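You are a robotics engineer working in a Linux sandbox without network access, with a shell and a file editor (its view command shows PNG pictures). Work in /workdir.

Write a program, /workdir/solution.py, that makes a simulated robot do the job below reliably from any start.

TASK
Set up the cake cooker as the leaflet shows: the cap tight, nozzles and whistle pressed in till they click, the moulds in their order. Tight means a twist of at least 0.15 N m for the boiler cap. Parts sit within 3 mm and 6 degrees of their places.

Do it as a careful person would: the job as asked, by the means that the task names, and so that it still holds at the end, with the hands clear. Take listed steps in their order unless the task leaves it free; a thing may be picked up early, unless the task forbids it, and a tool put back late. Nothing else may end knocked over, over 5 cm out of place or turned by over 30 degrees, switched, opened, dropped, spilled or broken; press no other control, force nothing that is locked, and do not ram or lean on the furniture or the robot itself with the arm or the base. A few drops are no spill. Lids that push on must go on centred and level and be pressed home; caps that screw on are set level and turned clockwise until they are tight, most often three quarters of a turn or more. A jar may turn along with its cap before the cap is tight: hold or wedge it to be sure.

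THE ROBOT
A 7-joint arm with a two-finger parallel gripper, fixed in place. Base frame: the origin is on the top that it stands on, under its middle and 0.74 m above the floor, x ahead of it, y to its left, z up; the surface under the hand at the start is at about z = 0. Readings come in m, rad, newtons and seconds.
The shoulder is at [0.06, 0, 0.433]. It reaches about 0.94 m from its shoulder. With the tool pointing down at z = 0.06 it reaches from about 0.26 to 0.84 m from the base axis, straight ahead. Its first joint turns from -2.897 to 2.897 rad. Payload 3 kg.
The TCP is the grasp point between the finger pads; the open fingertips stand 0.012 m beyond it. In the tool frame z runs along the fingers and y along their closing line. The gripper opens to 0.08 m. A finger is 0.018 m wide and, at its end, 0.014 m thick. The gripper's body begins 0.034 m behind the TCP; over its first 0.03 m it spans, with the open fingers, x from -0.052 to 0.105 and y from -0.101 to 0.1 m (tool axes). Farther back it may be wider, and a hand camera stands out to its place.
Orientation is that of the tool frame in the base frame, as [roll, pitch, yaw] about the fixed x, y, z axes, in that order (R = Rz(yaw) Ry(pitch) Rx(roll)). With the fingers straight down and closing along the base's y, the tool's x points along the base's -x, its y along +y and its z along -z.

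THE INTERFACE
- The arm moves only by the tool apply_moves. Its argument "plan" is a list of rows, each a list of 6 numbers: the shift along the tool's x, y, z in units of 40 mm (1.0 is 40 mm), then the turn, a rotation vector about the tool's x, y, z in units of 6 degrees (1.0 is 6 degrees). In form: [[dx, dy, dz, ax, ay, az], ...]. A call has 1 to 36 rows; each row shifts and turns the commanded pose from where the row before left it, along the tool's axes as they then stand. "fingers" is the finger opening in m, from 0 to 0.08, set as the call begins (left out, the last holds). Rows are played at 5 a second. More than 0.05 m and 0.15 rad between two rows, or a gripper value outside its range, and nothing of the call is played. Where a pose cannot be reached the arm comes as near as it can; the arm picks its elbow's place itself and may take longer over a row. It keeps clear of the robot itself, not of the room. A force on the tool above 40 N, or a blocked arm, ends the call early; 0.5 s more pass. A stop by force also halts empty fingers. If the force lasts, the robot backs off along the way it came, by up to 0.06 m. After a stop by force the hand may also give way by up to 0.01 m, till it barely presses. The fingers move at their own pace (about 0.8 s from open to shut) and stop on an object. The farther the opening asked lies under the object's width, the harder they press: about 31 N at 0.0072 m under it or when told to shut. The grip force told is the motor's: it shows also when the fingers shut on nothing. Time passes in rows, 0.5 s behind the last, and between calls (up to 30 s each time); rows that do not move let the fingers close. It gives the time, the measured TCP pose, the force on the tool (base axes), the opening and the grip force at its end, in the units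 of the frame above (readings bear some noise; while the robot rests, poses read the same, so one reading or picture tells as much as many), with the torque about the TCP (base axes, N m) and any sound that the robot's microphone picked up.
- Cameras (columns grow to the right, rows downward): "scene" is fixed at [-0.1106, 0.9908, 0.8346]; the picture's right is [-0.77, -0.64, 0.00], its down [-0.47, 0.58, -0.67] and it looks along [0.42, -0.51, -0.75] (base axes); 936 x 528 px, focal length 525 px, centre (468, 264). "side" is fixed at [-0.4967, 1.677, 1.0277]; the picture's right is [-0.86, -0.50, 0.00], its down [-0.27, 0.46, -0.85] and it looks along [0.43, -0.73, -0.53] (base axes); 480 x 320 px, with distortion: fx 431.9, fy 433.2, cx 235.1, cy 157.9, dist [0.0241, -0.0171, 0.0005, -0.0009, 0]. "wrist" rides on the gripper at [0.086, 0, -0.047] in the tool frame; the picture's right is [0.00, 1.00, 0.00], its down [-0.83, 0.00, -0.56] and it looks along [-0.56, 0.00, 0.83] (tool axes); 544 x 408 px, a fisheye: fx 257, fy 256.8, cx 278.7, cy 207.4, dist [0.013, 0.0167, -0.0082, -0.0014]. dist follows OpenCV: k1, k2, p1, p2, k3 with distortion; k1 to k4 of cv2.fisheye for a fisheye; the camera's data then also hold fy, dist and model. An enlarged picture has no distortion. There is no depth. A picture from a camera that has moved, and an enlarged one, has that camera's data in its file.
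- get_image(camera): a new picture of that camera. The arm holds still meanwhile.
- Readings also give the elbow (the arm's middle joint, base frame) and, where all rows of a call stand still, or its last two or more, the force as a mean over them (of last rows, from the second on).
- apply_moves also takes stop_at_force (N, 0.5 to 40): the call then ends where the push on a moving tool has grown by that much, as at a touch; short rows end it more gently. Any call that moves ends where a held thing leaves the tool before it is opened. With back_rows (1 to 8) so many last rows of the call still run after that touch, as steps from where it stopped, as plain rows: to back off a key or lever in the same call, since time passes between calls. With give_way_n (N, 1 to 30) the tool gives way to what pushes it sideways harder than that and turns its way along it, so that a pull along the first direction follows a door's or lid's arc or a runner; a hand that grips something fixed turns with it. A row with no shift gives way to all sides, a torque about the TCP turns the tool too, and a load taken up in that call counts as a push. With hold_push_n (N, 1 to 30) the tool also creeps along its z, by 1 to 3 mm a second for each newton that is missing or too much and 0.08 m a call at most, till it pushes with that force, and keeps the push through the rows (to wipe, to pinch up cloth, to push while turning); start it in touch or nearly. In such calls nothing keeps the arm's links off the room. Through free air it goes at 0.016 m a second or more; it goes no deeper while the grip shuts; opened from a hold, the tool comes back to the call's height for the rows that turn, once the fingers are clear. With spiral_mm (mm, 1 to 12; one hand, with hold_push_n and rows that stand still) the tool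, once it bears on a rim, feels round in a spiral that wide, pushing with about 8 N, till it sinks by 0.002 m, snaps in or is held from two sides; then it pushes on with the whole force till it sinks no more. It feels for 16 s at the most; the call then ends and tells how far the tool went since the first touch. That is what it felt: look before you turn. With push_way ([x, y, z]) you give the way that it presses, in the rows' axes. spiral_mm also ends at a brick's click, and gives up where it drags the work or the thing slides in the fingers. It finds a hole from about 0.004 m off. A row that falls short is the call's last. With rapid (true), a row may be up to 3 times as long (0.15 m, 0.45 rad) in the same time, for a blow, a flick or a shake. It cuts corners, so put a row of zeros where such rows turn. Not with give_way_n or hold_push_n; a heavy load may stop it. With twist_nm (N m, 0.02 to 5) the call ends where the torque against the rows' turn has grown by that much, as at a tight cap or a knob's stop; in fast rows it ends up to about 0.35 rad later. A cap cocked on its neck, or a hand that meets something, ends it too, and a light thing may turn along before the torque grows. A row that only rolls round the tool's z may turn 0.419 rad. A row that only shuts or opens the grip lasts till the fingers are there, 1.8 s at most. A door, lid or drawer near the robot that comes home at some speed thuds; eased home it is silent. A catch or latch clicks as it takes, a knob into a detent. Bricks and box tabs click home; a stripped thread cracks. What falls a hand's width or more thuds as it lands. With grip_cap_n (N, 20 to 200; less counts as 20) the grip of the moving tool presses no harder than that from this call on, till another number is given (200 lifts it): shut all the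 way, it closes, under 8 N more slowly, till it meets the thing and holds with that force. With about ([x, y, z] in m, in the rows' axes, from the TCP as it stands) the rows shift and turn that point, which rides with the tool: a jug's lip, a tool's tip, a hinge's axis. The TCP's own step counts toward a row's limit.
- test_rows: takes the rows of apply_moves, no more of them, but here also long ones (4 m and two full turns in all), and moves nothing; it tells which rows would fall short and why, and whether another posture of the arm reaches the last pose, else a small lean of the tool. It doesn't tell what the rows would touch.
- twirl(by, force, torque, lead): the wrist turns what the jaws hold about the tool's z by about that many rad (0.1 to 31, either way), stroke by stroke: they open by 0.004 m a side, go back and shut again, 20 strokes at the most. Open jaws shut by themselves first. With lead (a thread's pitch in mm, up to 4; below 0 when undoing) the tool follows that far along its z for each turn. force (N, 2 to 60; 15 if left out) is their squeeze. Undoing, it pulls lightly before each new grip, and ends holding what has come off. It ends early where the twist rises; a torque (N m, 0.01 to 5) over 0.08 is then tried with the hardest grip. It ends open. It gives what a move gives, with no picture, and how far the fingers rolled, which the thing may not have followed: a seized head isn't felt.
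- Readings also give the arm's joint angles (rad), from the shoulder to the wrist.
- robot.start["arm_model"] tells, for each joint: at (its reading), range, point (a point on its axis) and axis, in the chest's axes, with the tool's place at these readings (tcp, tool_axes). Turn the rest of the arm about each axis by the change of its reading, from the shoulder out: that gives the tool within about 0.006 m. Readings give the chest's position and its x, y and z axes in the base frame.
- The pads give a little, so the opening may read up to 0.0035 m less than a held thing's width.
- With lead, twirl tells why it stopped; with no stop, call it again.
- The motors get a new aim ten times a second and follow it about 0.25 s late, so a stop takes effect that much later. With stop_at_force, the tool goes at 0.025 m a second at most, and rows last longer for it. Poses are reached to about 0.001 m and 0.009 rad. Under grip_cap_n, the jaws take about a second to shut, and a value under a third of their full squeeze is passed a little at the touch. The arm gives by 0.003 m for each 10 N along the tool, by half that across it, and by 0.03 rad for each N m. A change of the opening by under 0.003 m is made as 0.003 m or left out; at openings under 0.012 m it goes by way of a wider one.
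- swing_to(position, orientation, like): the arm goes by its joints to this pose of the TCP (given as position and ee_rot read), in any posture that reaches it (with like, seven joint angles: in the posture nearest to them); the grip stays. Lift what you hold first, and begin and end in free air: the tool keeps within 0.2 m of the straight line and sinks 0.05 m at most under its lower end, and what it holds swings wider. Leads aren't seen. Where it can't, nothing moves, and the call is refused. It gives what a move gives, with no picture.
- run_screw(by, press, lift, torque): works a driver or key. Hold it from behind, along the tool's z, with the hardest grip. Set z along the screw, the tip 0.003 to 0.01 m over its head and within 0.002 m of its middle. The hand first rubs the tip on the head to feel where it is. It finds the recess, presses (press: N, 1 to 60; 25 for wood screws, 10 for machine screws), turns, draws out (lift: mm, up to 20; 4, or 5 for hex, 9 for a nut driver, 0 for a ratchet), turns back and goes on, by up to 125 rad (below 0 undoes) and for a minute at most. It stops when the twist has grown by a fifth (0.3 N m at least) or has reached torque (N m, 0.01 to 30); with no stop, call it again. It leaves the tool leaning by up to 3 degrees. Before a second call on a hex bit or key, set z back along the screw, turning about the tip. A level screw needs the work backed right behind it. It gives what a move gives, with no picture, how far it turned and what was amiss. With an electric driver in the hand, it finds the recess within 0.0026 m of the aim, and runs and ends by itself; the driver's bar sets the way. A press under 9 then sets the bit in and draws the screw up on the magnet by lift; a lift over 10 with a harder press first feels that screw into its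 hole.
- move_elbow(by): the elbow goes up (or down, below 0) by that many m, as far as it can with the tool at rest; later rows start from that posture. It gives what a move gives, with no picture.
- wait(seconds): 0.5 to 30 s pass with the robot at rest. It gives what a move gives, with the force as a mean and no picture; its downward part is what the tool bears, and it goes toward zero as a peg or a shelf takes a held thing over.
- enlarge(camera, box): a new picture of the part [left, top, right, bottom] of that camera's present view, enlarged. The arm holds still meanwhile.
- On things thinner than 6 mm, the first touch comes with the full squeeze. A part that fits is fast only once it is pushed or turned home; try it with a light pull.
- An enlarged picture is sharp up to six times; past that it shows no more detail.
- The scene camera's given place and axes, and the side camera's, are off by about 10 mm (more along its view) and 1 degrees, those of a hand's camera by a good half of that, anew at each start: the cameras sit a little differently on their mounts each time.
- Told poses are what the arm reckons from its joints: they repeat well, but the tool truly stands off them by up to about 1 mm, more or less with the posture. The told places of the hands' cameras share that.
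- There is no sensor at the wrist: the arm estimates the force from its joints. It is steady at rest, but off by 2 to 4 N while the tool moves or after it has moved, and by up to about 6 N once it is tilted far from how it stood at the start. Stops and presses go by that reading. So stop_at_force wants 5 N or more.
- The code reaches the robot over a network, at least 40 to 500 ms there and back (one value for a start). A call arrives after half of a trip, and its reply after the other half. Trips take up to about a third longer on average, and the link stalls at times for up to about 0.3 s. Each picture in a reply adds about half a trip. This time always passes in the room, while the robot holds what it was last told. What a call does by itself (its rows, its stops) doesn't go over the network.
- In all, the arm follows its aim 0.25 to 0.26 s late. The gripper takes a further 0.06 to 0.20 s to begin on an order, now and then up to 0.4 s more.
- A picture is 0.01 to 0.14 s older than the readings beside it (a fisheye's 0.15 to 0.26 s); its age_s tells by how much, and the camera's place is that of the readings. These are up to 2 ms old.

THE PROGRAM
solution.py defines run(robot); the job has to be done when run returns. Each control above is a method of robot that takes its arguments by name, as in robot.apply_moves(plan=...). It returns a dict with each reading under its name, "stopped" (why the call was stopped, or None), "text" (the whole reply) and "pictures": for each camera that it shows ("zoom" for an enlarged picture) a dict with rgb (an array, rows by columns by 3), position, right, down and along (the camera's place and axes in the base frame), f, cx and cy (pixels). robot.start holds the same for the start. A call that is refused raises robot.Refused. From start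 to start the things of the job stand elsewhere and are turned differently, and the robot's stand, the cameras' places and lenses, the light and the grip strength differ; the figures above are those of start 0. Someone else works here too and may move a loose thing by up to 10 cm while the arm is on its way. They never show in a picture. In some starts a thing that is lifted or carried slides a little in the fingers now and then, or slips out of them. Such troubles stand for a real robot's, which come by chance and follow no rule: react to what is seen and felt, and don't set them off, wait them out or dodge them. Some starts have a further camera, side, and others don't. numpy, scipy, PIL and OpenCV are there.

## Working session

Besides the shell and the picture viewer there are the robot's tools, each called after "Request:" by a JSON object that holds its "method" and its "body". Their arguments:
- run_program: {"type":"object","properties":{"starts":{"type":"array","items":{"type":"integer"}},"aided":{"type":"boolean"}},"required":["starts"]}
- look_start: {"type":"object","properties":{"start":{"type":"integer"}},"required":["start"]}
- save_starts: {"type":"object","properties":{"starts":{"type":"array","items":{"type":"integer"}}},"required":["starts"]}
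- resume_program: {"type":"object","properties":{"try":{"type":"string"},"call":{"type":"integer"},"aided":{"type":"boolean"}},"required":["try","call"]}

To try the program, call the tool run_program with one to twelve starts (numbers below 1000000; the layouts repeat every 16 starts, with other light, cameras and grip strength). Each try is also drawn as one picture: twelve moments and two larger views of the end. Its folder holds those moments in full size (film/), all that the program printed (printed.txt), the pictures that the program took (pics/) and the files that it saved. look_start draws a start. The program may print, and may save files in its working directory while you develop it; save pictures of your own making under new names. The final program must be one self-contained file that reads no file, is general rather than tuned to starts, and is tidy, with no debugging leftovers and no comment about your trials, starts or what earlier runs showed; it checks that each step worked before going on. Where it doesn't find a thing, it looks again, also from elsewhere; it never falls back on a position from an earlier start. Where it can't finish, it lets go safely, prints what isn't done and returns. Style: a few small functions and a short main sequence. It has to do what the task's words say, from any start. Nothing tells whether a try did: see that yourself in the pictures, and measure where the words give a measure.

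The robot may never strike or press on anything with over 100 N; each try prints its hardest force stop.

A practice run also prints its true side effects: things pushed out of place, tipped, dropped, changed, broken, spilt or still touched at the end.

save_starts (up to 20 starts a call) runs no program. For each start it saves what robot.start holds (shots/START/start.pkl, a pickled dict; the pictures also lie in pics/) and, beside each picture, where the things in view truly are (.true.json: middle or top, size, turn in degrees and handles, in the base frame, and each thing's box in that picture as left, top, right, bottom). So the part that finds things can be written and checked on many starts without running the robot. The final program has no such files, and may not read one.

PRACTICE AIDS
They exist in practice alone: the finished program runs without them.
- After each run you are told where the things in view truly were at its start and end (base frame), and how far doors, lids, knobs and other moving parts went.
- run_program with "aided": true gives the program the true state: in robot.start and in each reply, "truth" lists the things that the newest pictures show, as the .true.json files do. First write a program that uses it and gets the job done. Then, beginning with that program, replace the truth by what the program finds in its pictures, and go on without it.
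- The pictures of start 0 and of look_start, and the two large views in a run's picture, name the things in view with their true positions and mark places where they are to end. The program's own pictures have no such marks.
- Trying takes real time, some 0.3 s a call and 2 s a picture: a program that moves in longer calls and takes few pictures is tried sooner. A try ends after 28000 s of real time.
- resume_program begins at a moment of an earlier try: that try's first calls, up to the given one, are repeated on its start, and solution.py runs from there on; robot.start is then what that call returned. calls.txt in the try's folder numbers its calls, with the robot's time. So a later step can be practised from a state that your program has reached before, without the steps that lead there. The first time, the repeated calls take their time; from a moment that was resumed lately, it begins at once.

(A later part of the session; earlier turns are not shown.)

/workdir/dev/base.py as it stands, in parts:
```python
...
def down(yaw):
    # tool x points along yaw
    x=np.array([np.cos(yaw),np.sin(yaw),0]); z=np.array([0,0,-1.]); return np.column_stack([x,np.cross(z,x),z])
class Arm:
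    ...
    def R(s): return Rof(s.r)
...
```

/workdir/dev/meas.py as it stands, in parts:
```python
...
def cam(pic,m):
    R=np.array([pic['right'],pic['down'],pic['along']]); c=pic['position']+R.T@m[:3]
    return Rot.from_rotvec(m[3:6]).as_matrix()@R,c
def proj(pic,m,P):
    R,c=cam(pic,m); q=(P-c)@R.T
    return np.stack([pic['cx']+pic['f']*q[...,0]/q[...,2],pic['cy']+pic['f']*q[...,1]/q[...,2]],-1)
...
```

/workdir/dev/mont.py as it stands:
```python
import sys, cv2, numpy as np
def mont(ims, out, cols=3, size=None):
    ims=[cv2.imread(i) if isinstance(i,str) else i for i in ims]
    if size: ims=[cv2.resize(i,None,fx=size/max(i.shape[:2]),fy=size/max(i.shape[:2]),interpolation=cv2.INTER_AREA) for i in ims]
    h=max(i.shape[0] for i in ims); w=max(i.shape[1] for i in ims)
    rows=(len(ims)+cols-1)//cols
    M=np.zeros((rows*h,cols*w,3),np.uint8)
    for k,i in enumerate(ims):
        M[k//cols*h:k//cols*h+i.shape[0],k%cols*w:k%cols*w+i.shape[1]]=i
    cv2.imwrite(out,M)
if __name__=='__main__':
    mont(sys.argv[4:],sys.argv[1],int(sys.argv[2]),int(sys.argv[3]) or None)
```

View /workdir/dev/m.png

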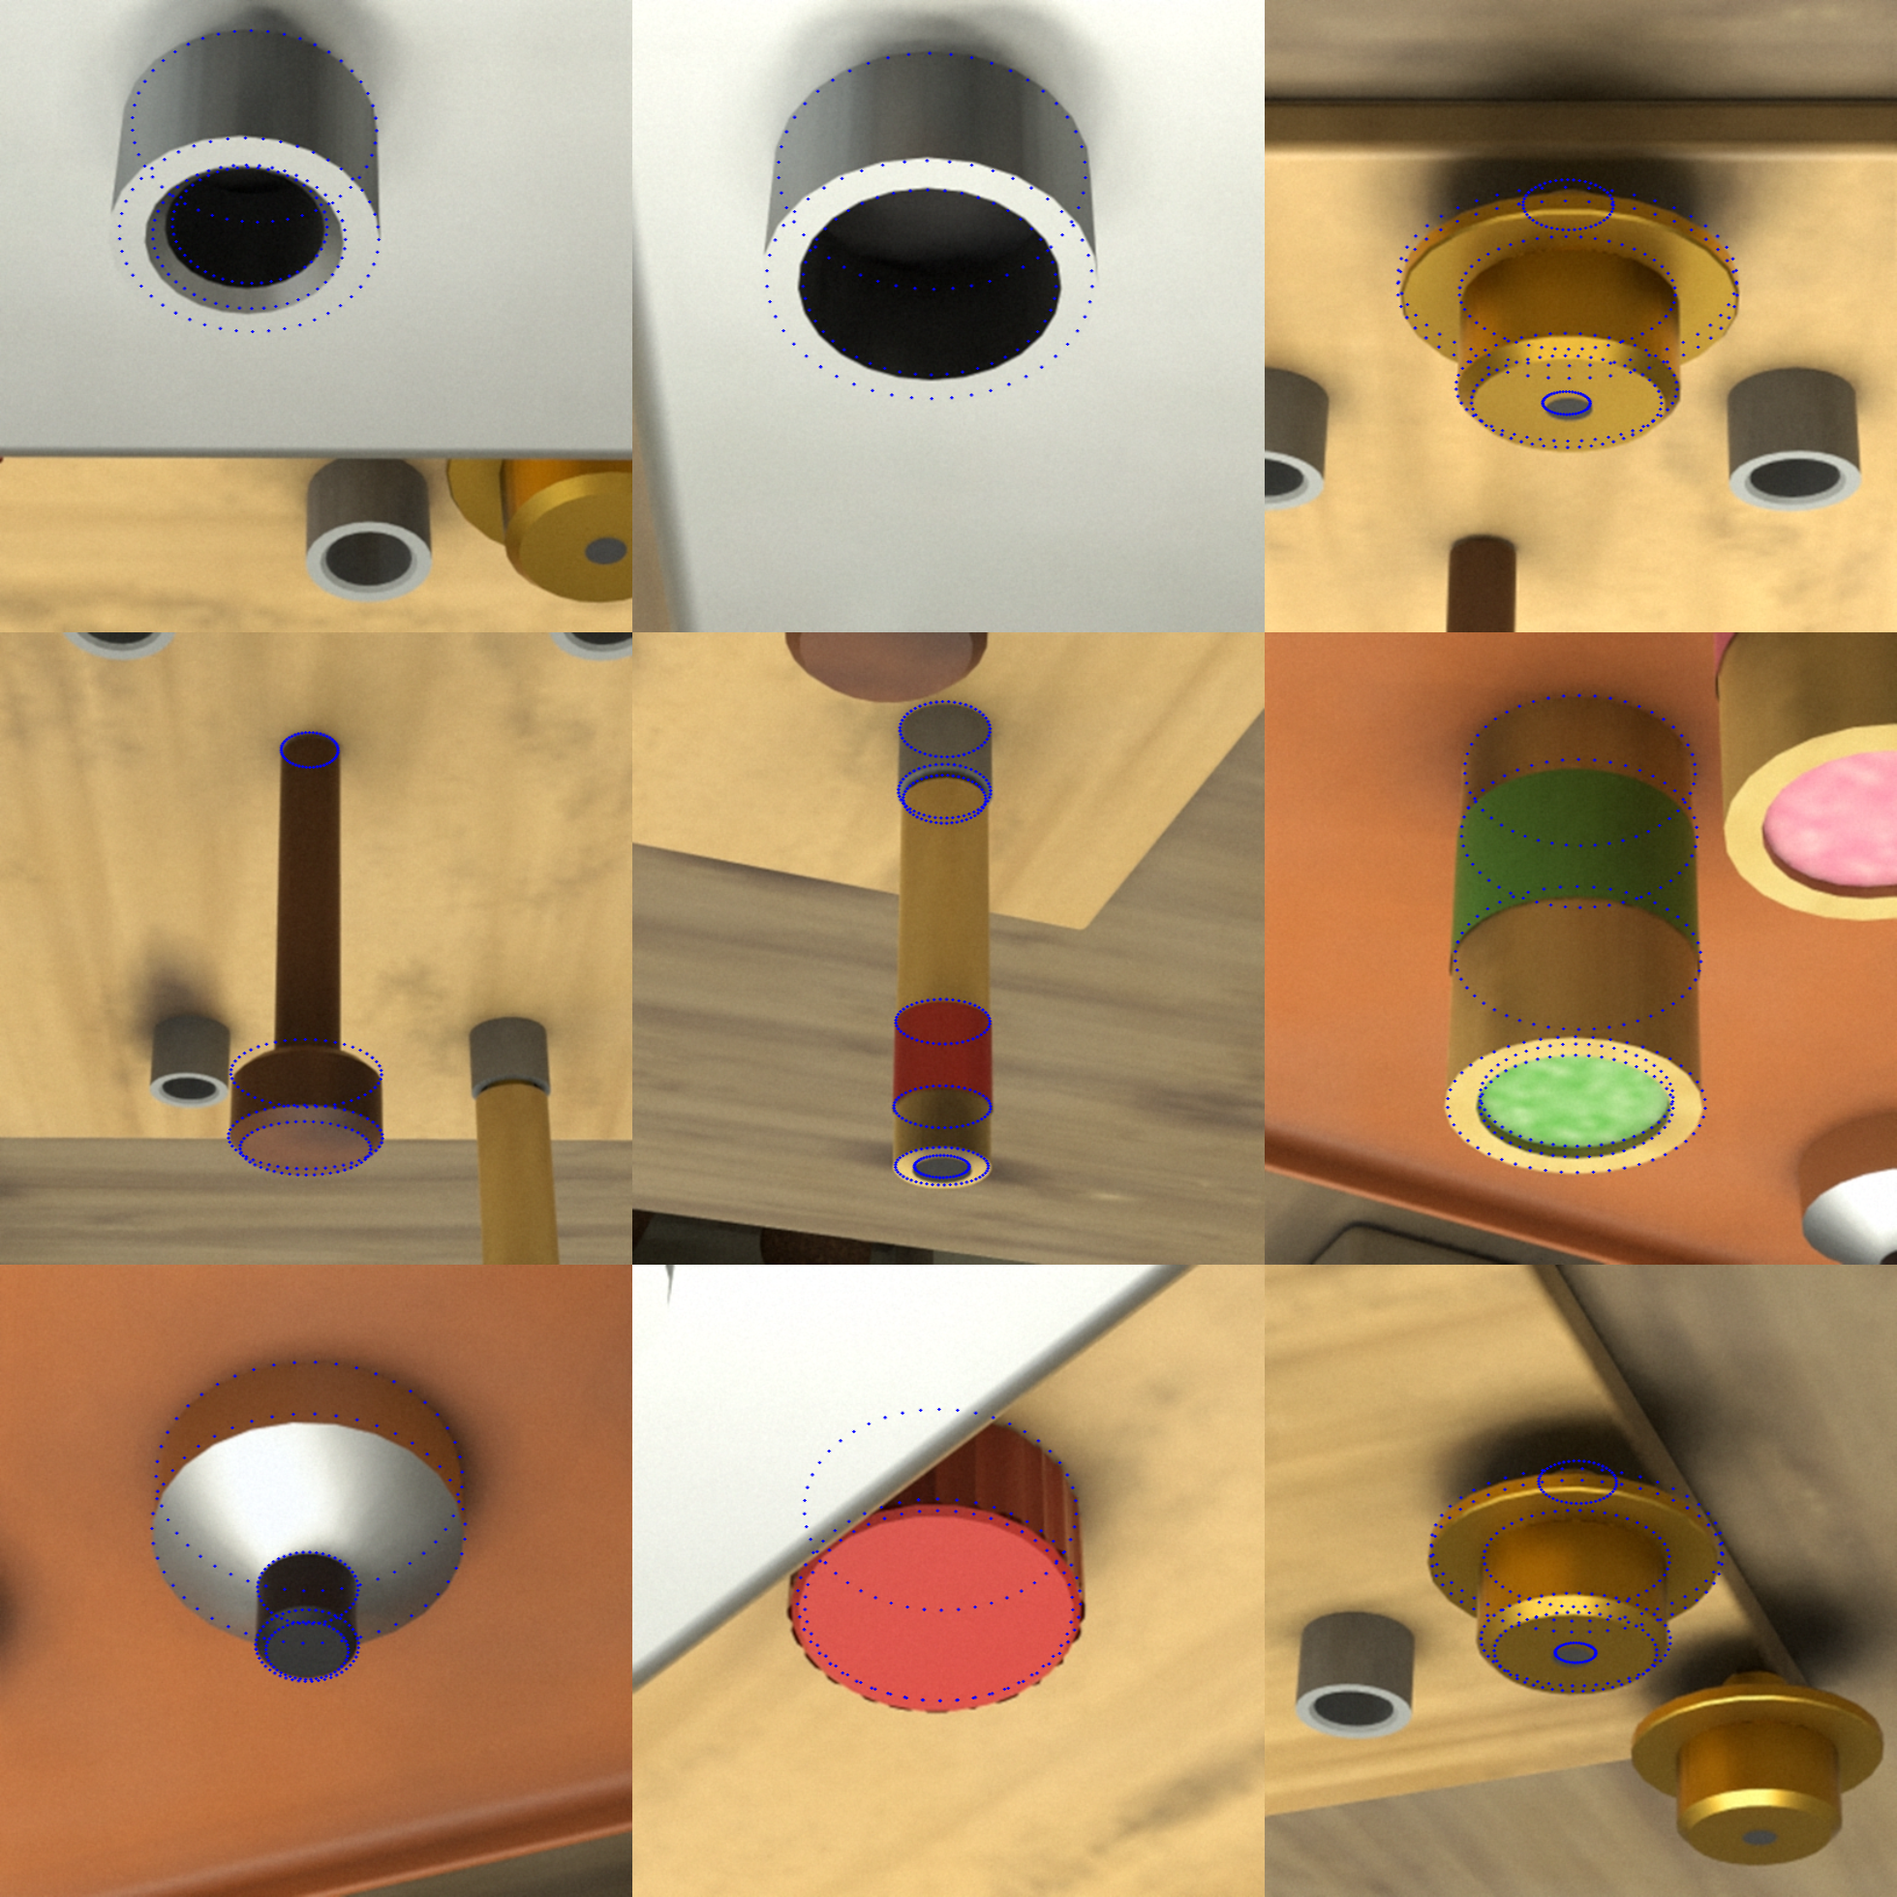

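```bash
cd /workdir; mkdir -p src; cat > src/a_geometry.py <<'EOF'
"""Sets up the cake cooker as its leaflet shows.

Every part is a solid of revolution. The hand camera finds the parts by fitting their outlines
to its pictures; a small model of hand, arm and table picks grips that touch nothing else.
Lengths are in metres, but the tables of sizes are in millimetres.
"""
import functools
import itertools

import cv2
import numpy as np
from scipy.spatial.transform import Rotation

MM = 0.001
UP = np.array([0.0, 0.0, 1.0])


class Trouble(Exception):
    """A step did not work out."""


# ---------------------------------------------------------------- geometry

def unit(v):
    return v / np.maximum(np.linalg.norm(v, axis=-1, keepdims=True), 1e-12)


def turn(vector):
    return Rotation.from_rotvec(vector).as_matrix()


def heading(yaw):
    return np.stack([np.cos(yaw), np.sin(yaw), np.zeros_like(yaw)], -1)


def angle_between(a, b):
    return np.degrees(np.arccos(np.clip(np.sum(a * b, -1), -1, 1)))


def frame_about(axis, toward):
    """Axes (as columns) with z along axis and x as near to toward as can be."""
    y = unit(np.cross(axis, toward + np.array([1e-7, 2e-7, 3e-7])))
    return np.stack([np.cross(y, axis), y, axis + 0 * y], -1)


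class Pose:
    """A place and a set of axes (the columns of R)."""

    def __init__(self, p, R):
        self.p, self.R = np.array(p, float), np.array(R, float)

    def __matmul__(self, other):
        return Pose(self.out(other.p), self.R @ other.R)

    def inverse(self):
        return Pose(-self.p @ self.R, self.R.T)

    def out(self, points):
        return points @ self.R.T + self.p

    def into(self, points):
        return (points - self.p) @ self.R

    def shifted(self, by):
        return Pose(self.p + by, self.R)

    @property
    def axis(self):
        return self.R[:, 2]


class Box:
    """A block between two corners (mm)."""

    def __init__(self, low, high):
        self.low, self.high = np.minimum(low, high) * MM, np.maximum(low, high) * MM
        self.middle = (self.low + self.high) / 2
        self.reach = np.linalg.norm(self.high - self.middle)

    def distance(self, points):
        d = np.abs(points - self.middle) - (self.high - self.middle)
        return np.linalg.norm(np.maximum(d, 0), axis=-1) + np.minimum(d.max(-1), 0)

    def hides(self, points, eye):
        ray = eye - points + 1e-9
        a, b = (self.low - points) / ray, (self.high - points) / ray
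        enter, leave = np.minimum(a, b).max(-1), np.maximum(a, b).min(-1)
        return (leave > np.maximum(enter, 0.012)) & (enter < 1)

    def skin(self, step):
        """Points spread over the faces."""
        ticks = [np.linspace(a, b, int((b - a) / step) + 2) for a, b in zip(self.low, self.high)]
        grid = np.stack(np.meshgrid(*ticks), -1).reshape(-1, 3)
        return grid[self.distance(grid) > -1e-6]

    def outline(self, eye):
        """Points on the rim of the top face, and the rim's direction there."""
        (x0, y0, _), (x1, y1, z) = self.low, self.high
        corners = np.array([[x0, y0, z], [x1, y0, z], [x1, y1, z], [x0, y1, z]])
        sides = np.roll(corners, -1, 0) - corners
        share = np.linspace(0.06, 0.94, 20)[:, None, None]
        return (corners + share * sides).reshape(-1, 3), np.tile(unit(sides), (20, 1))


class Lathe:
    """A solid of revolution about z, from its (radius, height) profile in mm.

    rings are the circles that show as edges; paint tells the colour of some circles on its skin.
    """
    CELL = 0.25 * MM
    BORDER = 0.06

    def __init__(self, profile, rings, paint=()):
        self.profile, self.rings = np.array(profile) * MM, np.array(rings) * MM
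        self.paint = [(r * MM, h * MM, colour) for r, h, colour in paint]
        self.radius, self.height = self.profile.max(0)
        self.middle = UP * self.height / 2
        self.reach = np.hypot(self.radius, self.height / 2)
        size = (np.array([self.height + 2 * self.BORDER, self.radius + self.BORDER]) / self.CELL)
        solid = np.zeros(size.astype(int), np.uint8)
        corners = np.round((self.profile + [0, self.BORDER]) / self.CELL).astype(np.int32)
        cv2.fillPoly(solid, [corners], 1)
        outside, inside = (cv2.distanceTransform(m, cv2.DIST_L2, 0) for m in (1 - solid, solid))
        self.field = (outside - np.maximum(inside - 1, 0)) * self.CELL

    def distance(self, points):
        row = ((points[..., 2] + self.BORDER) / self.CELL + 0.5).astype(int)
        column = (np.hypot(points[..., 0], points[..., 1]) / self.CELL + 0.5).astype(int)
        return self.field[row.clip(0, self.field.shape[0] - 1), column.clip(0, self.field.shape[1] - 1)]

    def hides(self, points, eye):
        ray = unit(eye - points)
        nearest = np.sum((self.middle - points) * ray, -1, keepdims=True)
        steps = np.maximum(nearest + np.arange(-self.reach, self.reach, MM), 0)
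        return (self.distance(points[:, None] + ray[:, None] * steps[..., None]) < -0.2 * MM).any(1)

    def skin(self, step):
        heights = np.linspace(0, self.height, int(self.height / step) + 2)
        circles = [(r, h) for r, h in self.profile if r > 0]
        circles += [(self.radius_at(h), h) for h in heights]
        return np.vstack([circle(r, h, step)[0] for r, h in circles])

    def radius_at(self, height):
        inside = np.flatnonzero(self.field[int(round((height + self.BORDER) / self.CELL))] <= 0)
        return inside.max() * self.CELL if len(inside) else 0.0

    def outline(self, eye):
        """The points on edges and flanks that show from eye, and the edges' directions there."""
        lines = [circle(r, h, 3 * MM) for r, h in self.rings]
        lines += [line for a, b in zip(self.profile, self.profile[1:]) for line in flanks(a, b, eye)]
        points, ways = (np.vstack(column) for column in zip(*lines))
        shown = ~self.hides(points, eye)
        return points[shown], ways[shown]


def circle(radius, height, step):
    around = np.linspace(0, 2 * np.pi, max(8, int(2 * np.pi * radius / step)), endpoint=False)
    return radius * heading(around) + height * UP, heading(around + np.pi / 2)


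def flanks(start, end, eye):
    """The two lines along which a rising stretch of a profile turns away from eye."""
    (r0, h0), (dr, dh) = start, end - start
    if dh < 4 * MM:
        return []
    cosine = (r0 + dr / dh * (eye[2] - h0)) / max(np.hypot(eye[0], eye[1]), 1e-6)
    if abs(cosine) > 0.95:
        return []
    share = np.linspace(0.1, 0.9, max(2, int(dh * np.sqrt(1 - eye[2] ** 2 / (eye @ eye)) / (3 * MM))))[:, None]
    lines = []
    for side in (-1, 1):
        out = heading(np.arctan2(eye[1], eye[0]) + side * np.arccos(cosine))
        way = dr * out + dh * UP
        lines.append((r0 * out + h0 * UP + share * way, np.tile(unit(way), (len(share), 1))))
    return lines


class Thing:
    """A shape at a pose."""

    def __init__(self, kind, shape, pose):
        self.kind, self.shape, self.pose = kind, shape, pose

    def at(self, pose):
        return Thing(self.kind, self.shape, pose)

    @property
    def middle(self):
        return self.pose.out(self.shape.middle)

    @property
    def tilt(self):
        return angle_between(self.pose.axis, UP)

    def distance(self, points):
        return self.shape.distance(self.pose.into(points))

    def hides(self, points, eye):
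        ray = unit(eye - points)
        near = np.linalg.norm(np.cross(self.middle - points, ray), axis=-1) < self.shape.reach
        if near.any():
            near[near] = self.shape.hides(self.pose.into(points[near]), self.pose.into(eye))
        return near

    def outline(self, eye):
        points, ways = self.shape.outline(self.pose.into(eye))
        return self.pose.out(points), ways @ self.pose.R.T
EOF
cat > dev/prof2.py <<'EOF'
import sys; sys.path.insert(0,'/workdir/dev')
from meas import *
exec(open('/workdir/src/a_geometry.py').read())
from scipy.ndimage import map_coordinates
PR={'cap':([0.293,0.581,0.009],[(0,0),(18,0),(18,17),(17,18),(0,18)],[(18,0),(18,17),(17,18)]),
'nozzle':([0.173,0.747,0.009],[(0,0),(6,0),(6,13),(22,13),(22,15.5),(14,15.5),(14,28),(12,30),(0,30)],[(22,13),(22,15.5),(14,15.5),(14,28),(12,30),(3,30)]),
'pusher':([0.278,0.731,0.009],[(0,0),(5.5,0),(5.5,70),(11,70),(13,72),(13,82),(11,84),(0,84)],[(5.5,0.5),(13,72),(13,82),(11,84)]),
'whistle':([0.395,0.78,0.009],[(0,0),(9.5,0),(9.5,16),(8.5,18),(8.5,100),(0,100)],[(9.5,0),(9.5,16),(8.5,18),(9,70),(9,88),(8.5,100),(5,100)]),
'green':([0.38,0.12,0.004],[(0,0),(20,0),(20,68),(15,68),(15,66),(0,66)],[(20,0),(20,16),(20,42),(20,68),(15,68),(15,66)]),
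'lid':([0.25,0.12,0.004],[(0,0),(24,0),(24,13),(7.5,24),(7.5,36),(6,37),(0,37)],[(24,0),(24,13),(7.5,24),(7.5,35.5),(6,37)]),
'socket':([0.2383,0.4853,0.085],[(0,0),(11,0),(11,14),(8,14),(6.5,12.5),(6.5,1),(0,1)],[(11,0),(11,14),(8,14),(6.5,12.5)]),
'neck':([0.3145,0.33,0.085],[(0,0),(13.5,0),(13.5,14),(10.5,14),(10.5,1),(0,1)],[(13.5,0),(13.5,14),(10.5,14)])}
for tag,(P,prof,rings) in PR.items():
    ls=[l for l in L if l['tag']==tag]; sh=Lathe(prof,rings); R0=np.array(rings,float); x=np.r_[R0.ravel(),np.zeros(3*len(ls))]; nr=len(rings)
    ang=np.arange(120)*2*np.pi/120
    def pts(x,i,k,a):
        r,h=x[2*k:2*k+2]; return np.array(P)+(x[2*nr+3*i:2*nr+3*i+3]+r*heading(a)+h*UP)*MM
    for reach in (9,6,4,3,2):
        obs=[]
        for i,l in enumerate(ls):
            im=cv2.GaussianBlur(l['pic']['rgb'].astype(np.float32),(0,0),1.0); eye=cam(l['pic'],M)[1]-P
            for k in range(nr):
                vis=~sh.hides((R0[k,0]*heading(ang)+R0[k,1]*UP)*MM,eye); a=ang[vis]
                if not len(a): continue
                u=proj(l['pic'],M,pts(x,i,k,a)); t=unit(proj(l['pic'],M,pts(x,i,k,a+1e-3))-u); n=t[:,::-1]*[1,-1]
                s=np.arange(-reach-1,reach+1.01,0.125); U=(u[:,None]+n[:,None]*s[None,:,None]).astype(np.float32)
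                c=cv2.remap(im,U[...,0],U[...,1],cv2.INTER_CUBIC); g=np.linalg.norm(c[:,8:]-c[:,:-8],axis=2); ss=s[4:-4]
                j=g.argmax(1); ok=(g.max(1)>4)&(j>0)&(j<len(ss)-1)
                obs.append((i,k,a[ok],(u+n*ss[j][:,None])[ok],n[ok]))
        def res(x):
            return np.concatenate([((proj(ls[i]['pic'],M,pts(x,i,k,a))-u)*n).sum(1) for i,k,a,u,n in obs]+[(x[:2*nr]-R0.ravel())*0.3,x[2*nr:]*np.tile([1,1,3],len(ls))])
        r=least_squares(res,x,loss='cauchy',f_scale=1.0); x=r.x
    print(tag,(x[:2*nr].reshape(-1,2)).round(2).tolist(),x[2*nr:].round(2).tolist(),np.median(abs(r.fun)).round(2))
EOF
python3 dev/prof2.py
```

```text
cap [[18.68, 1.23], [18.56, 18.11], [17.6, 19.25]] [1.18, 0.46, 0.13, 0.71, 0.07, -0.09] 0.75
nozzle [[21.48, 12.52], [21.51, 15.61], [14.14, 15.89], [14.14, 28.5], [12.16, 30.54], [2.93, 30.84]] [1.12, 0.71, -0.61, -0.21, 0.31, 0.14, 0.43, -0.36, 0.04] 0.26
pusher [[5.52, 0.29], [12.89, 72.07], [12.94, 82.09], [10.96, 84.15]] [0.84, 0.47, -0.01, -0.18, 0.16, 0.01] 0.24
whistle [[9.75, 0.51], [9.08, 18.89], [8.98, 18.79], [9.31, 70.48], [9.4, 88.45], [9.04, 100.09], [5.46, 100.62]] [0.22, 0.16, 0.05] 0.25
green [[19.51, -0.32], [20.22, 16.14], [19.68, 42.1], [19.93, 68.15], [15.06, 68.13], [15.07, 68.11]] [1.05, 0.05, -0.02, 0.43, 0.21, 0.04] 0.25
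lid [[23.67, -0.45], [23.72, 13.74], [7.39, 24.06], [7.48, 35.23], [6.03, 36.82]] [0.04, 0.11, -0.0] 0.25
socket [[10.93, 0.34], [10.93, 14.23], [7.99, 14.28], [6.49, 12.71]] [0.77, 0.21, -0.09, 0.09, -0.29, 0.11] 0.23
neck [[13.89, 0.38], [13.91, 14.3], [10.83, 14.32]] [0.51, 0.29, -0.06, -0.01, -0.14, 0.07] 0.26
```

```bash
cd /workdir
python3 - <<'EOF'
import pickle, numpy as np, cv2, sys
sys.path.insert(0,'dev')
from mont import mont
ims=[pickle.load(open(f'shots/{s}/start.pkl','rb'))['pictures']['wrist']['rgb'][:,:,::-1] for s in range(16)]
mont(ims,'dev/m.png',4,400)
EOF
cat dev/base.py > solution.py; cat >> solution.py <<'EOF'
def run(robot):
    a=Arm(robot)
    sc=robot.start['pictures']['scene']
    C=sc['position']-sc['along']*sc['position'][2]/sc['along'][2]
    az=np.arctan2(C[1],C[0]-0.06)
    out=dict(start=robot.start,views=[])
    for da,r,dy,tilt in [(-62,0.42,0,-20),(-25,0.40,0,-15),(0,0.36,70,-25),(12,0.45,0,-15),(35,0.58,0,-15)]:
        f=az+np.radians(da)
        R=down(f+np.pi+np.radians(dy))@Rot.from_rotvec([0,-np.radians(tilt),0]).as_matrix()
        p=np.array([0.06+r*np.cos(f),r*np.sin(f),0.38])
        try:
            a.r=robot.swing_to(position=[float(v) for v in p],orientation=[float(v) for v in Rot.from_matrix(R).as_euler('xyz')],like=[f,-0.2,0,2.3,0,0.8,float(-np.radians(dy))])
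        except robot.Refused as e:
            print(e); continue
        a.r=robot.apply_moves(plan=[[0]*6])
        r1=robot.get_image(camera='wrist')
        r2=robot.enlarge(camera='wrist',box=[120,20,440,290])
        out['views'].append(dict(r=a.r,fish=r1['pictures']['wrist'],zoom=r2['pictures']['zoom'],truth=r1.get('truth')))
    pickle.dump(out,open('survey.pkl','wb'))
EOF
```

```text
(no output)
```

View /workdir/dev/m.png

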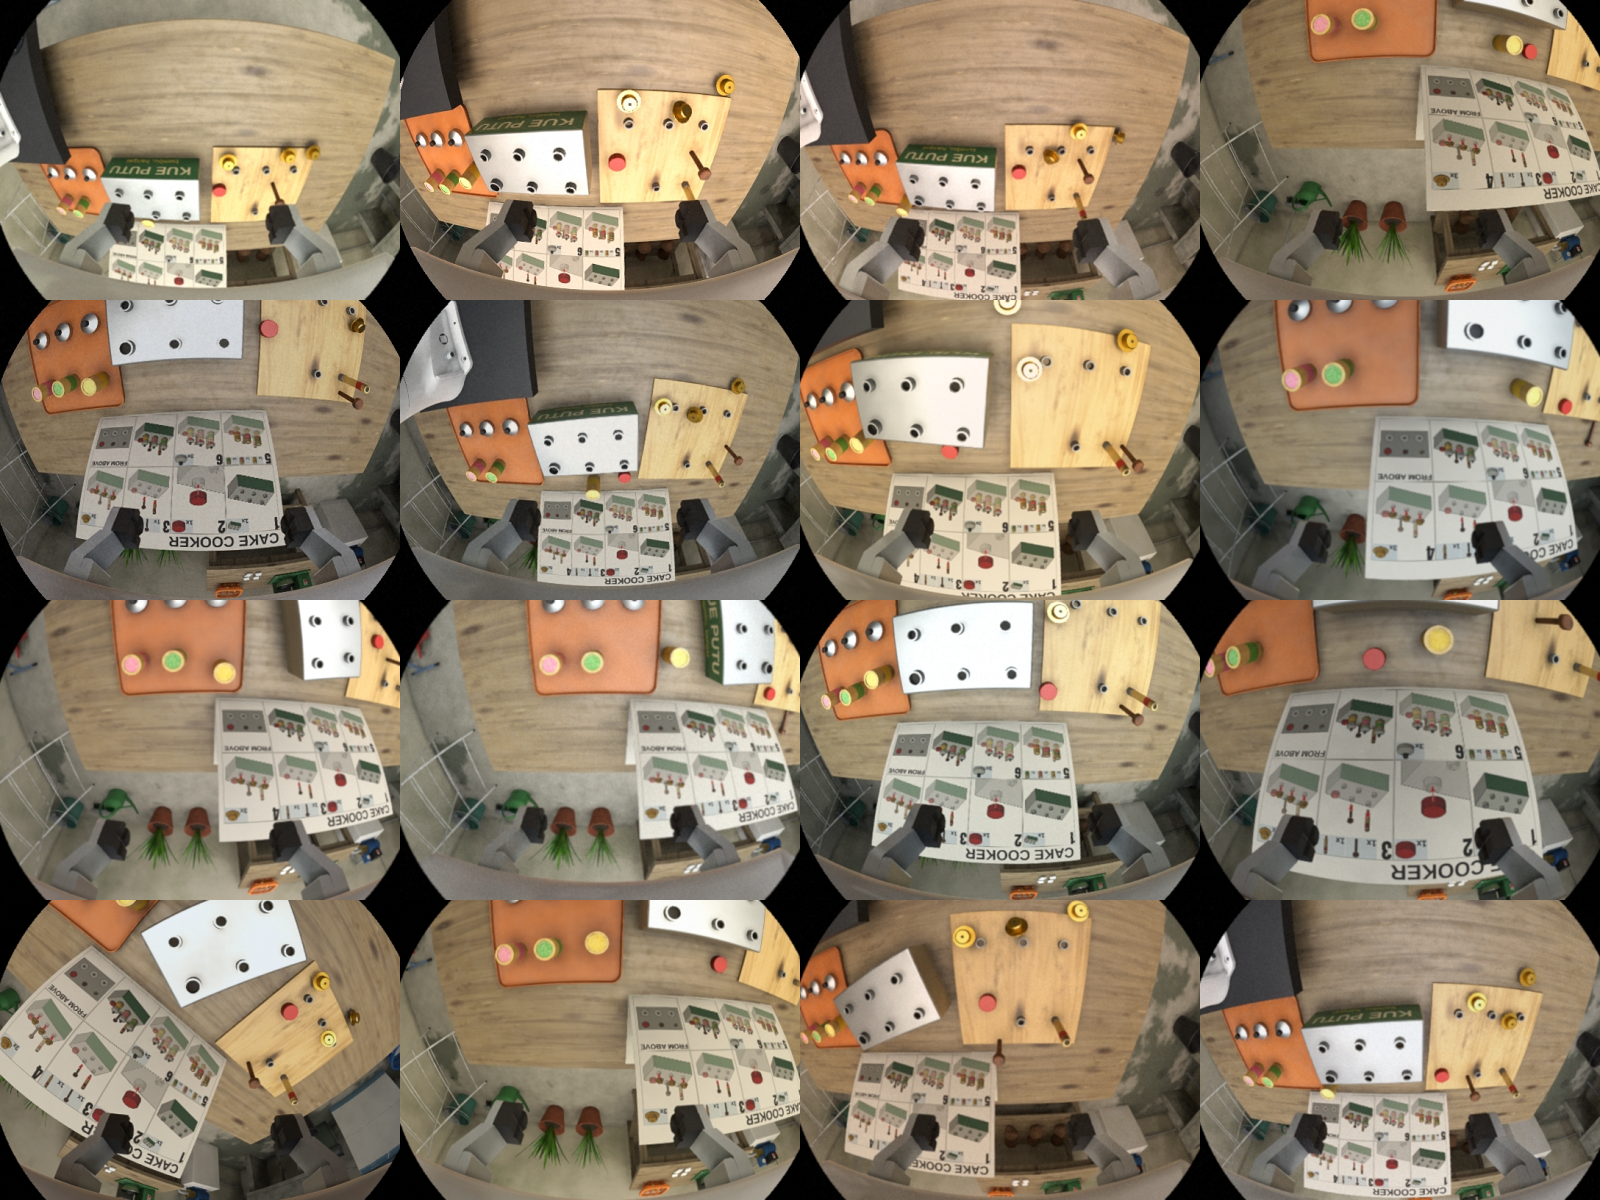

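Request:
{"method": "run_program", "body": {"starts": [16,18,23,24,25,28,29,36], "aided": true}}

```text
start 16: the program ran to its end; ended at 20 s after 20 calls; force stops 0; side effects: none; picture: runs/006_start16/film.png
truly, at the start (base frame, m): cake boiler middle [0.27, 0.41, 0.05], turned -90.0 degrees; green bamboo mould middle [0.38, 0.12, 0.038], turned -90.0 degrees; mould lid middle [0.25, 0.2, 0.023], turned -90.0 degrees; pink bamboo mould middle [0.38, 0.04, 0.038], turned -90.0 degrees; mould lid middle [0.25, 0.12, 0.023], turned -90.0 degrees; yellow bamboo mould middle [0.396, 0.37, 0.034], turned -117.0 degrees; mould lid middle [0.25, 0.04, 0.023], turned -90.0 degrees; cake pusher middle [0.278, 0.731, 0.051], turned -140.0 degrees; steam nozzle middle [0.165, 0.817, 0.024], turned 36.0 degrees; steam nozzle middle [0.173, 0.747, 0.024], turned -97.0 degrees; steam nozzle middle [0.192, 0.597, 0.024], turned -73.0 degrees; boiler cap middle [0.293, 0.581, 0.018], turned 7.0 degrees; bamboo whistle middle [0.395, 0.78, 0.059], turned -90.0 degrees; nozzle board middle [0.31, 0.7, 0.013], turned -90.0 degrees; cake cooker leaflet middle [0.577, 0.404, 0.133], turned -90.0 degrees
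truly, at the end (base frame, m): cake boiler middle [0.27, 0.41, 0.05], turned -90.0 degrees; green bamboo mould middle [0.38, 0.12, 0.038], turned -90.0 degrees; mould lid middle [0.25, 0.2, 0.023], turned -90.0 degrees; pink bamboo mould middle [0.38, 0.04, 0.038], turned -90.0 degrees; mould lid middle [0.25, 0.12, 0.023], turned -90.0 degrees; yellow bamboo mould middle [0.396, 0.37, 0.034], turned -117.0 degrees; mould lid middle [0.25, 0.04, 0.023], turned -90.0 degrees; cake pusher middle [0.278, 0.731, 0.051], turned -140.0 degrees; steam nozzle middle [0.165, 0.817, 0.024], turned 36.0 degrees; steam nozzle middle [0.173, 0.747, 0.024], turned -97.0 degrees; steam nozzle middle [0.192, 0.597, 0.024], turned -73.0 degrees; boiler cap middle [0.293, 0.581, 0.018], turned 7.0 degrees; bamboo whistle middle [0.395, 0.78, 0.059], turned -90.0 degrees

start 18: the program ran to its end; ended at 21 s after 20 calls; force stops 0; side effects: none; picture: runs/006_start18/film.png
truly, at the start (base frame, m): cake boiler middle [0.292, 0.367, 0.05], turned -93.0 degrees; green bamboo mould middle [0.38, 0.07, 0.038], turned -90.0 degrees; mould lid middle [0.25, 0.15, 0.023], turned -90.0 degrees; pink bamboo mould middle [0.38, -0.01, 0.038], turned -90.0 degrees; mould lid middle [0.25, 0.07, 0.023], turned -90.0 degrees; yellow bamboo mould middle [0.417, 0.186, 0.038], turned -52.0 degrees; mould lid middle [0.25, -0.01, 0.023], turned -90.0 degrees; cake pusher middle [0.26, 0.707, 0.051], turned 80.0 degrees; steam nozzle middle [0.184, 0.802, 0.018], turned 175.0 degrees; steam nozzle middle [0.168, 0.682, 0.024], turned -180.0 degrees; steam nozzle middle [0.239, 0.622, 0.024], turned 70.0 degrees; boiler cap middle [0.291, 0.546, 0.018], turned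 -94.0 degrees; bamboo whistle middle [0.395, 0.73, 0.059], turned -90.0 degrees; cake cooker leaflet middle [0.575, 0.345, 0.133], turned -89.0 degrees
truly, at the end (base frame, m): cake boiler middle [0.292, 0.367, 0.05], turned -93.0 degrees; green bamboo mould middle [0.38, 0.07, 0.038], turned -90.0 degrees; mould lid middle [0.25, 0.15, 0.023], turned -90.0 degrees; pink bamboo mould middle [0.38, -0.01, 0.038], turned -90.0 degrees; mould lid middle [0.25, 0.07, 0.023], turned -90.0 degrees; yellow bamboo mould middle [0.417, 0.186, 0.038], turned -52.0 degrees; mould lid middle [0.25, -0.01, 0.023], turned -90.0 degrees; cake pusher middle [0.26, 0.707, 0.051], turned 80.0 degrees; steam nozzle middle [0.184, 0.802, 0.018], turned 175.0 degrees; steam nozzle middle [0.168, 0.682, 0.024], turned -180.0 degrees; steam nozzle middle [0.239, 0.622, 0.024], turned 70.0 degrees; boiler cap middle [0.291, 0.546, 0.018], turned -94.0 degrees; bamboo whistle middle [0.395, 0.73, 0.059], turned -90.0 degrees

start 23: the program ran to its end; ended at 18 s after 20 calls; force stops 0; side effects: none; picture: runs/006_start23/film.png
truly, at the start (base frame, m): cake boiler middle [0.27, 0.31, 0.05], turned -90.0 degrees; green bamboo mould middle [0.38, 0.02, 0.038], turned -90.0 degrees; mould lid middle [0.25, 0.1, 0.023], turned -90.0 degrees; pink bamboo mould middle [0.38, -0.06, 0.038], turned -90.0 degrees; mould lid middle [0.25, 0.02, 0.023], turned -90.0 degrees; yellow bamboo mould middle [0.408, 0.373, 0.034], turned -37.0 degrees; mould lid middle [0.25, -0.06, 0.023], turned -90.0 degrees; cake pusher middle [0.503, 0.7, 0.01], turned 83.0 degrees; steam nozzle middle [0.195, 0.71, 0.024], turned 77.0 degrees; steam nozzle middle [0.213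, 0.636, 0.024], turned 161.0 degrees; steam nozzle middle [0.19, 0.533, 0.024], turned -175.0 degrees; boiler cap middle [0.432, 0.521, 0.018], turned 113.0 degrees; bamboo whistle middle [0.395, 0.68, 0.059], turned -90.0 degrees; cake cooker leaflet middle [0.584, 0.281, 0.133], turned -91.0 degrees; mould tray middle [0.31, 0.02, 0.007], turned -90.0 degrees
truly, at the end (base frame, m): cake boiler middle [0.27, 0.31, 0.05], turned -90.0 degrees; green bamboo mould middle [0.38, 0.02, 0.038], turned -90.0 degrees; mould lid middle [0.25, 0.1, 0.023], turned -90.0 degrees; pink bamboo mould middle [0.38, -0.06, 0.038], turned -90.0 degrees; mould lid middle [0.25, 0.02, 0.023], turned -90.0 degrees; yellow bamboo mould middle [0.408, 0.373, 0.034], turned -37.0 degrees; mould lid middle [0.25, -0.06, 0.023], turned -90.0 degrees; cake pusher middle [0.503, 0.7, 0.01], turned 83.0 degrees; steam nozzle middle [0.195, 0.71, 0.024], turned 77.0 degrees; steam nozzle middle [0.213, 0.636, 0.024], turned 161.0 degrees; steam nozzle middle [0.19, 0.533, 0.024], turned -175.0 degrees; boiler cap middle [0.432, 0.521, 0.018], turned 113.0 degrees; bamboo whistle middle [0.395, 0.68, 0.059], turned -90.0 degrees; nozzle board middle [0.31, 0.6, 0.013], turned -90.0 degrees

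start 24: the program ran to its end; ended at 18 s after 20 calls; force stops 0; side effects: none; picture: runs/006_start24/film.png
truly, at the start (base frame, m): cake boiler middle [0.274, 0.265, 0.05], turned -169.0 degrees; green bamboo mould middle [0.38, -0.03, 0.038], turned -90.0 degrees; mould lid middle [0.25, 0.05, 0.023], turned -90.0 degrees; pink bamboo mould middle [0.38, -0.11, 0.038], turned -90.0 degrees; mould lid middle [0.25, -0.03, 0.023], turned -90.0 degrees; yellow bamboo mould middle [0.404, 0.063, 0.038], turned -147.0 degrees; mould lid middle [0.25, -0.11, 0.023], turned -90.0 degrees; cake pusher middle [0.311, 0.53, 0.051], turned -165.0 degrees; steam nozzle middle [0.122, 0.582, 0.015], turned -7.0 degrees; steam nozzle middle [0.197, 0.651, 0.024], turned 158.0 degrees; steam nozzle middle [0.124, 0.647, 0.015], turned -17.0 degrees; boiler cap middle [0.274, 0.467, 0.018], turned 158.0 degrees; bamboo whistle middle [0.381, 0.617, 0.059], turned -90.0 degrees; nozzle board middle [0.296, 0.538, 0.013], turned -90.0 degrees; cake cooker leaflet middle [0.57, 0.26, 0.133], turned -90.0 degrees
truly, at the end (base frame, m): cake boiler middle [0.274, 0.265, 0.05], turned -169.0 degrees; green bamboo mould middle [0.38, -0.03, 0.038], turned -90.0 degrees; mould lid middle [0.25, 0.05, 0.023], turned -90.0 degrees; pink bamboo mould middle [0.38, -0.11, 0.038], turned -90.0 degrees; mould lid middle [0.25, -0.03, 0.023], turned -90.0 degrees; yellow bamboo mould middle [0.404, 0.063, 0.038], turned -147.0 degrees; mould lid middle [0.25, -0.11, 0.023], turned -90.0 degrees; cake pusher middle [0.311, 0.53, 0.051], turned -165.0 degrees; steam nozzle middle [0.122, 0.582, 0.015], turned -7.0 degrees; steam nozzle middle [0.197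, 0.651, 0.024], turned 158.0 degrees; steam nozzle middle [0.124, 0.647, 0.015], turned -17.0 degrees; boiler cap middle [0.274, 0.467, 0.018], turned 158.0 degrees; bamboo whistle middle [0.381, 0.617, 0.059], turned -90.0 degrees; nozzle board middle [0.296, 0.538, 0.013], turned -90.0 degrees

start 25: the program ran to its end; ended at 17 s after 20 calls; force stops 0; side effects: none; picture: runs/006_start25/film.png
truly, at the start (base frame, m): cake boiler middle [0.277, 0.335, 0.05], turned 10.0 degrees; green bamboo mould middle [0.38, 0.02, 0.038], turned -90.0 degrees; mould lid middle [0.25, 0.1, 0.023], turned -90.0 degrees; pink bamboo mould middle [0.38, -0.06, 0.038], turned -90.0 degrees; mould lid middle [0.25, 0.02, 0.023], turned -90.0 degrees; yellow bamboo mould middle [0.365, 0.186, 0.034], turned -20.0 degrees; mould lid middle [0.25, -0.06, 0.023], turned -90.0 degrees; cake pusher middle [0.503, 0.64, 0.01], turned -98.0 degrees; steam nozzle middle [0.246, 0.736, 0.024], turned 136.0 degrees; steam nozzle middle [0.233, 0.569, 0.024], turned -170.0 degrees; steam nozzle middle [0.156, 0.75, 0.015], turned 179.0 degrees; boiler cap middle [0.418, 0.505, 0.018], turned 6.0 degrees; bamboo whistle middle [0.395, 0.68, 0.059], turned -90.0 degrees
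truly, at the end (base frame, m): cake boiler middle [0.277, 0.335, 0.05], turned 10.0 degrees; green bamboo mould middle [0.38, 0.02, 0.038], turned -90.0 degrees; mould lid middle [0.25, 0.1, 0.023], turned -90.0 degrees; pink bamboo mould middle [0.38, -0.06, 0.038], turned -90.0 degrees; mould lid middle [0.25, 0.02, 0.023], turned -90.0 degrees; yellow bamboo mould middle [0.365, 0.186, 0.034], turned -20.0 degrees; mould lid middle [0.25, -0.06, 0.023], turned -90.0 degrees; cake pusher middle [0.503, 0.64, 0.01], turned -98.0 degrees; steam nozzle middle [0.246, 0.736, 0.024], turned 136.0 degrees; steam nozzle middle [0.233, 0.569, 0.024], turned -170.0 degrees; steam nozzle middle [0.156, 0.75, 0.015], turned 179.0 degrees; boiler cap middle [0.418, 0.505, 0.018], turned 6.0 degrees; bamboo whistle middle [0.395, 0.68, 0.059], turned -90.0 degrees; nozzle board middle [0.31, 0.6, 0.013], turned -90.0 degrees

start 28: the program ran to its end; ended at 18 s after 20 calls; force stops 0; side effects: none; picture: runs/006_start28/film.png
truly, at the start (base frame, m): cake boiler middle [0.349, -0.058, 0.05], turned -66.0 degrees; green bamboo mould middle [0.212, -0.325, 0.038], turned -135.0 degrees; mould lid middle [0.177, -0.177, 0.023], turned -135.0 degrees; pink bamboo mould middle [0.156, -0.382, 0.038], turned -135.0 degrees; mould lid middle [0.12, -0.233, 0.023], turned -135.0 degrees; yellow bamboo mould middle [0.261, -0.22, 0.038], turned -146.0 degrees; mould lid middle [0.064, -0.29, 0.023], turned -135.0 degrees; cake pusher middle [0.638, 0.018, 0.051], turned -125.0 degrees; steam nozzle middle [0.491, 0.298, 0.015], turned 33.0 degrees; steam nozzle middle [0.553, 0.225, 0.024], turned 20.0 degrees; steam nozzle middle [0.411,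 0.158, 0.024], turned 167.0 degrees; boiler cap middle [0.489, 0.095, 0.018], turned -94.0 degrees; bamboo whistle middle [0.689, 0.131, 0.059], turned -135.0 degrees; cake cooker leaflet middle [0.551, -0.254, 0.133], turned -135.0 degrees; nozzle board middle [0.573, 0.134, 0.013], turned -135.0 degrees
truly, at the end (base frame, m): cake boiler middle [0.349, -0.058, 0.05], turned -66.0 degrees; green bamboo mould middle [0.212, -0.325, 0.038], turned -135.0 degrees; mould lid middle [0.177, -0.177, 0.023], turned -135.0 degrees; pink bamboo mould middle [0.156, -0.382, 0.038], turned -135.0 degrees; mould lid middle [0.12, -0.233, 0.023], turned -135.0 degrees; yellow bamboo mould middle [0.261, -0.22, 0.038], turned -146.0 degrees; mould lid middle [0.064, -0.29, 0.023], turned -135.0 degrees; cake pusher middle [0.638, 0.018, 0.051], turned -125.0 degrees; steam nozzle middle [0.491, 0.298, 0.015], turned 33.0 degrees; steam nozzle middle [0.553, 0.225, 0.024], turned 20.0 degrees; steam nozzle middle [0.411, 0.158, 0.024], turned 167.0 degrees; boiler cap middle [0.489, 0.095, 0.018], turned -94.0 degrees; bamboo whistle middle [0.689, 0.131, 0.059], turned -135.0 degrees; nozzle board middle [0.573, 0.134, 0.013], turned -135.0 degrees

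start 29: the program ran to its end; ended at 19 s after 20 calls; force stops 0; side effects: none; picture: runs/006_start29/film.png
truly, at the start (base frame, m): cake boiler middle [0.27, 0.31, 0.05], turned -90.0 degrees; green bamboo mould middle [0.38, 0.02, 0.038], turned -90.0 degrees; mould lid middle [0.25, 0.1, 0.023], turned -90.0 degrees; pink bamboo mould middle [0.38, -0.06, 0.038], turned -90.0 degrees; mould lid middle [0.25, 0.02, 0.023], turned -90.0 degrees; yellow bamboo mould middle [0.373, 0.111, 0.038], turned -70.0 degrees; mould lid middle [0.25, -0.06, 0.023], turned -90.0 degrees; cake pusher middle [0.304, 0.674, 0.051], turned -36.0 degrees; steam nozzle middle [0.229, 0.716, 0.024], turned 19.0 degrees; steam nozzle middle [0.174, 0.626, 0.024], turned -109.0 degrees; steam nozzle middle [0.172, 0.517, 0.024], turned 27.0 degrees; boiler cap middle [0.392, 0.379, 0.009], turned -104.0 degrees; bamboo whistle middle [0.379, 0.672, 0.059], turned -95.0 degrees; nozzle board middle [0.287, 0.6, 0.013], turned -95.0 degrees; cake cooker leaflet middle [0.573, 0.39, 0.133], turned -88.0 degrees
truly, at the end (base frame, m): cake boiler middle [0.27, 0.31, 0.05], turned -90.0 degrees; green bamboo mould middle [0.38, 0.02, 0.038], turned -90.0 degrees; mould lid middle [0.25, 0.1, 0.023], turned -90.0 degrees; pink bamboo mould middle [0.38, -0.06, 0.038], turned -90.0 degrees; mould lid middle [0.25, 0.02, 0.023], turned -90.0 degrees; yellow bamboo mould middle [0.373, 0.111, 0.038], turned -70.0 degrees; mould lid middle [0.25, -0.06, 0.023], turned -90.0 degrees; cake pusher middle [0.304, 0.674, 0.051], turned -36.0 degrees; steam nozzle middle [0.229, 0.716, 0.024], turned 19.0 degrees; steam nozzle middle [0.174, 0.626, 0.024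], turned -109.0 degrees; steam nozzle middle [0.172, 0.517, 0.024], turned 27.0 degrees; boiler cap middle [0.392, 0.379, 0.009], turned -104.0 degrees; bamboo whistle middle [0.379, 0.672, 0.059], turned -95.0 degrees

start 36: the program ran to its end; ended at 15 s after 20 calls; force stops 0; side effects: none; picture: runs/006_start36/film.png
truly, at the start (base frame, m): cake boiler middle [0.279, 0.298, 0.05], turned -90.0 degrees; green bamboo mould middle [0.38, 0.02, 0.038], turned -90.0 degrees; mould lid middle [0.25, 0.1, 0.023], turned -90.0 degrees; pink bamboo mould middle [0.38, -0.06, 0.038], turned -90.0 degrees; mould lid middle [0.25, 0.02, 0.023], turned -90.0 degrees; yellow bamboo mould middle [0.388, 0.109, 0.038], turned -95.0 degrees; mould lid middle [0.25, -0.06, 0.023], turned -90.0 degrees; cake pusher middle [0.413, 0.694, 0.051], turned 21.0 degrees; steam nozzle middle [0.234, 0.704, 0.024], turned -57.0 degrees; steam nozzle middle [0.171, 0.508, 0.024], turned -22.0 degrees; steam nozzle middle [0.117, 0.641, 0.015], turned -72.0 degrees; boiler cap middle [0.289, 0.48, 0.018], turned -127.0 degrees; bamboo whistle middle [0.372, 0.687, 0.059], turned -89.0 degrees; cake cooker leaflet middle [0.579, 0.288, 0.133], turned -89.0 degrees; nozzle board middle [0.288, 0.606, 0.013], turned -89.0 degrees
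truly, at the end (base frame, m): cake boiler middle [0.279, 0.298, 0.05], turned -90.0 degrees; green bamboo mould middle [0.38, 0.02, 0.038], turned -90.0 degrees; mould lid middle [0.25, 0.1, 0.023], turned -90.0 degrees; pink bamboo mould middle [0.38, -0.06, 0.038], turned -90.0 degrees; mould lid middle [0.25, 0.02, 0.023], turned -90.0 degrees; yellow bamboo mould middle [0.388, 0.109, 0.038], turned -95.0 degrees; mould lid middle [0.25, -0.06, 0.023], turned -90.0 degrees; cake pusher middle [0.413, 0.694, 0.051], turned 21.0 degrees; steam nozzle middle [0.234, 0.704, 0.024], turned -57.0 degrees; steam nozzle middle [0.171, 0.508, 0.024], turned -22.0 degrees; steam nozzle middle [0.117, 0.641, 0.015], turned -72.0 degrees; boiler cap middle [0.289, 0.48, 0.018], turned -127.0 degrees; bamboo whistle middle [0.372, 0.687, 0.059], turned -89.0 degrees; nozzle board middle [0.288, 0.606, 0.013], turned -89.0 degrees
```

```bash
cd /workdir; ls -lt --time-style=full-iso runs/*/survey.pkl; cat runs/*/printed.txt | tail -3 | cut -c1-200
```

```text
-rw-r--r-- 1 agent agent 10412883 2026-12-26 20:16:42.628743283 +0000 runs/006_start16/survey.pkl
-rw-r--r-- 1 agent agent 10413750 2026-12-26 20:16:42.524743288 +0000 runs/006_start24/survey.pkl
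-rw-r--r-- 1 agent agent 10413158 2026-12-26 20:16:39.828743403 +0000 runs/006_start29/survey.pkl
-rw-r--r-- 1 agent agent 10413325 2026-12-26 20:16:37.404743507 +0000 runs/006_start18/survey.pkl
-rw-r--r-- 1 agent agent 10413737 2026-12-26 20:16:15.361682733 +0000 runs/006_start28/survey.pkl
-rw-r--r-- 1 agent agent 10413525 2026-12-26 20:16:10.725126711 +0000 runs/006_start25/survey.pkl
-rw-r--r-- 1 agent agent 10413766 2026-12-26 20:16:09.412744702 +0000 runs/006_start23/survey.pkl
-rw-r--r-- 1 agent agent 10413722 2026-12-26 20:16:02.980744977 +0000 runs/006_start36/survey.pkl
front it found no way there; nothing moved
 t 9.8 p [0.1999, 0.4494, 0.2702] rot [-2.701, 0.001, 0.531] F [0.7, -0.6, -1.1] T [0.11, 0.04, -0.02] w 0.03 0.1 stop None {'mean force': [0.87, -0.79, -1.2], "joints allow a turn about the tool's z 
 t 14.4 p [0.1999, 0.4497, 0.2697] rot [-3.141, 0.435, -1.04] F [0.5, -0.3, -1.7] T [0.03, 0.15, 0.03] w 0.0 33.9 stop None {'mean force': [0.54, -0.32, -1.73], "joints allow a turn about the tool's z
```

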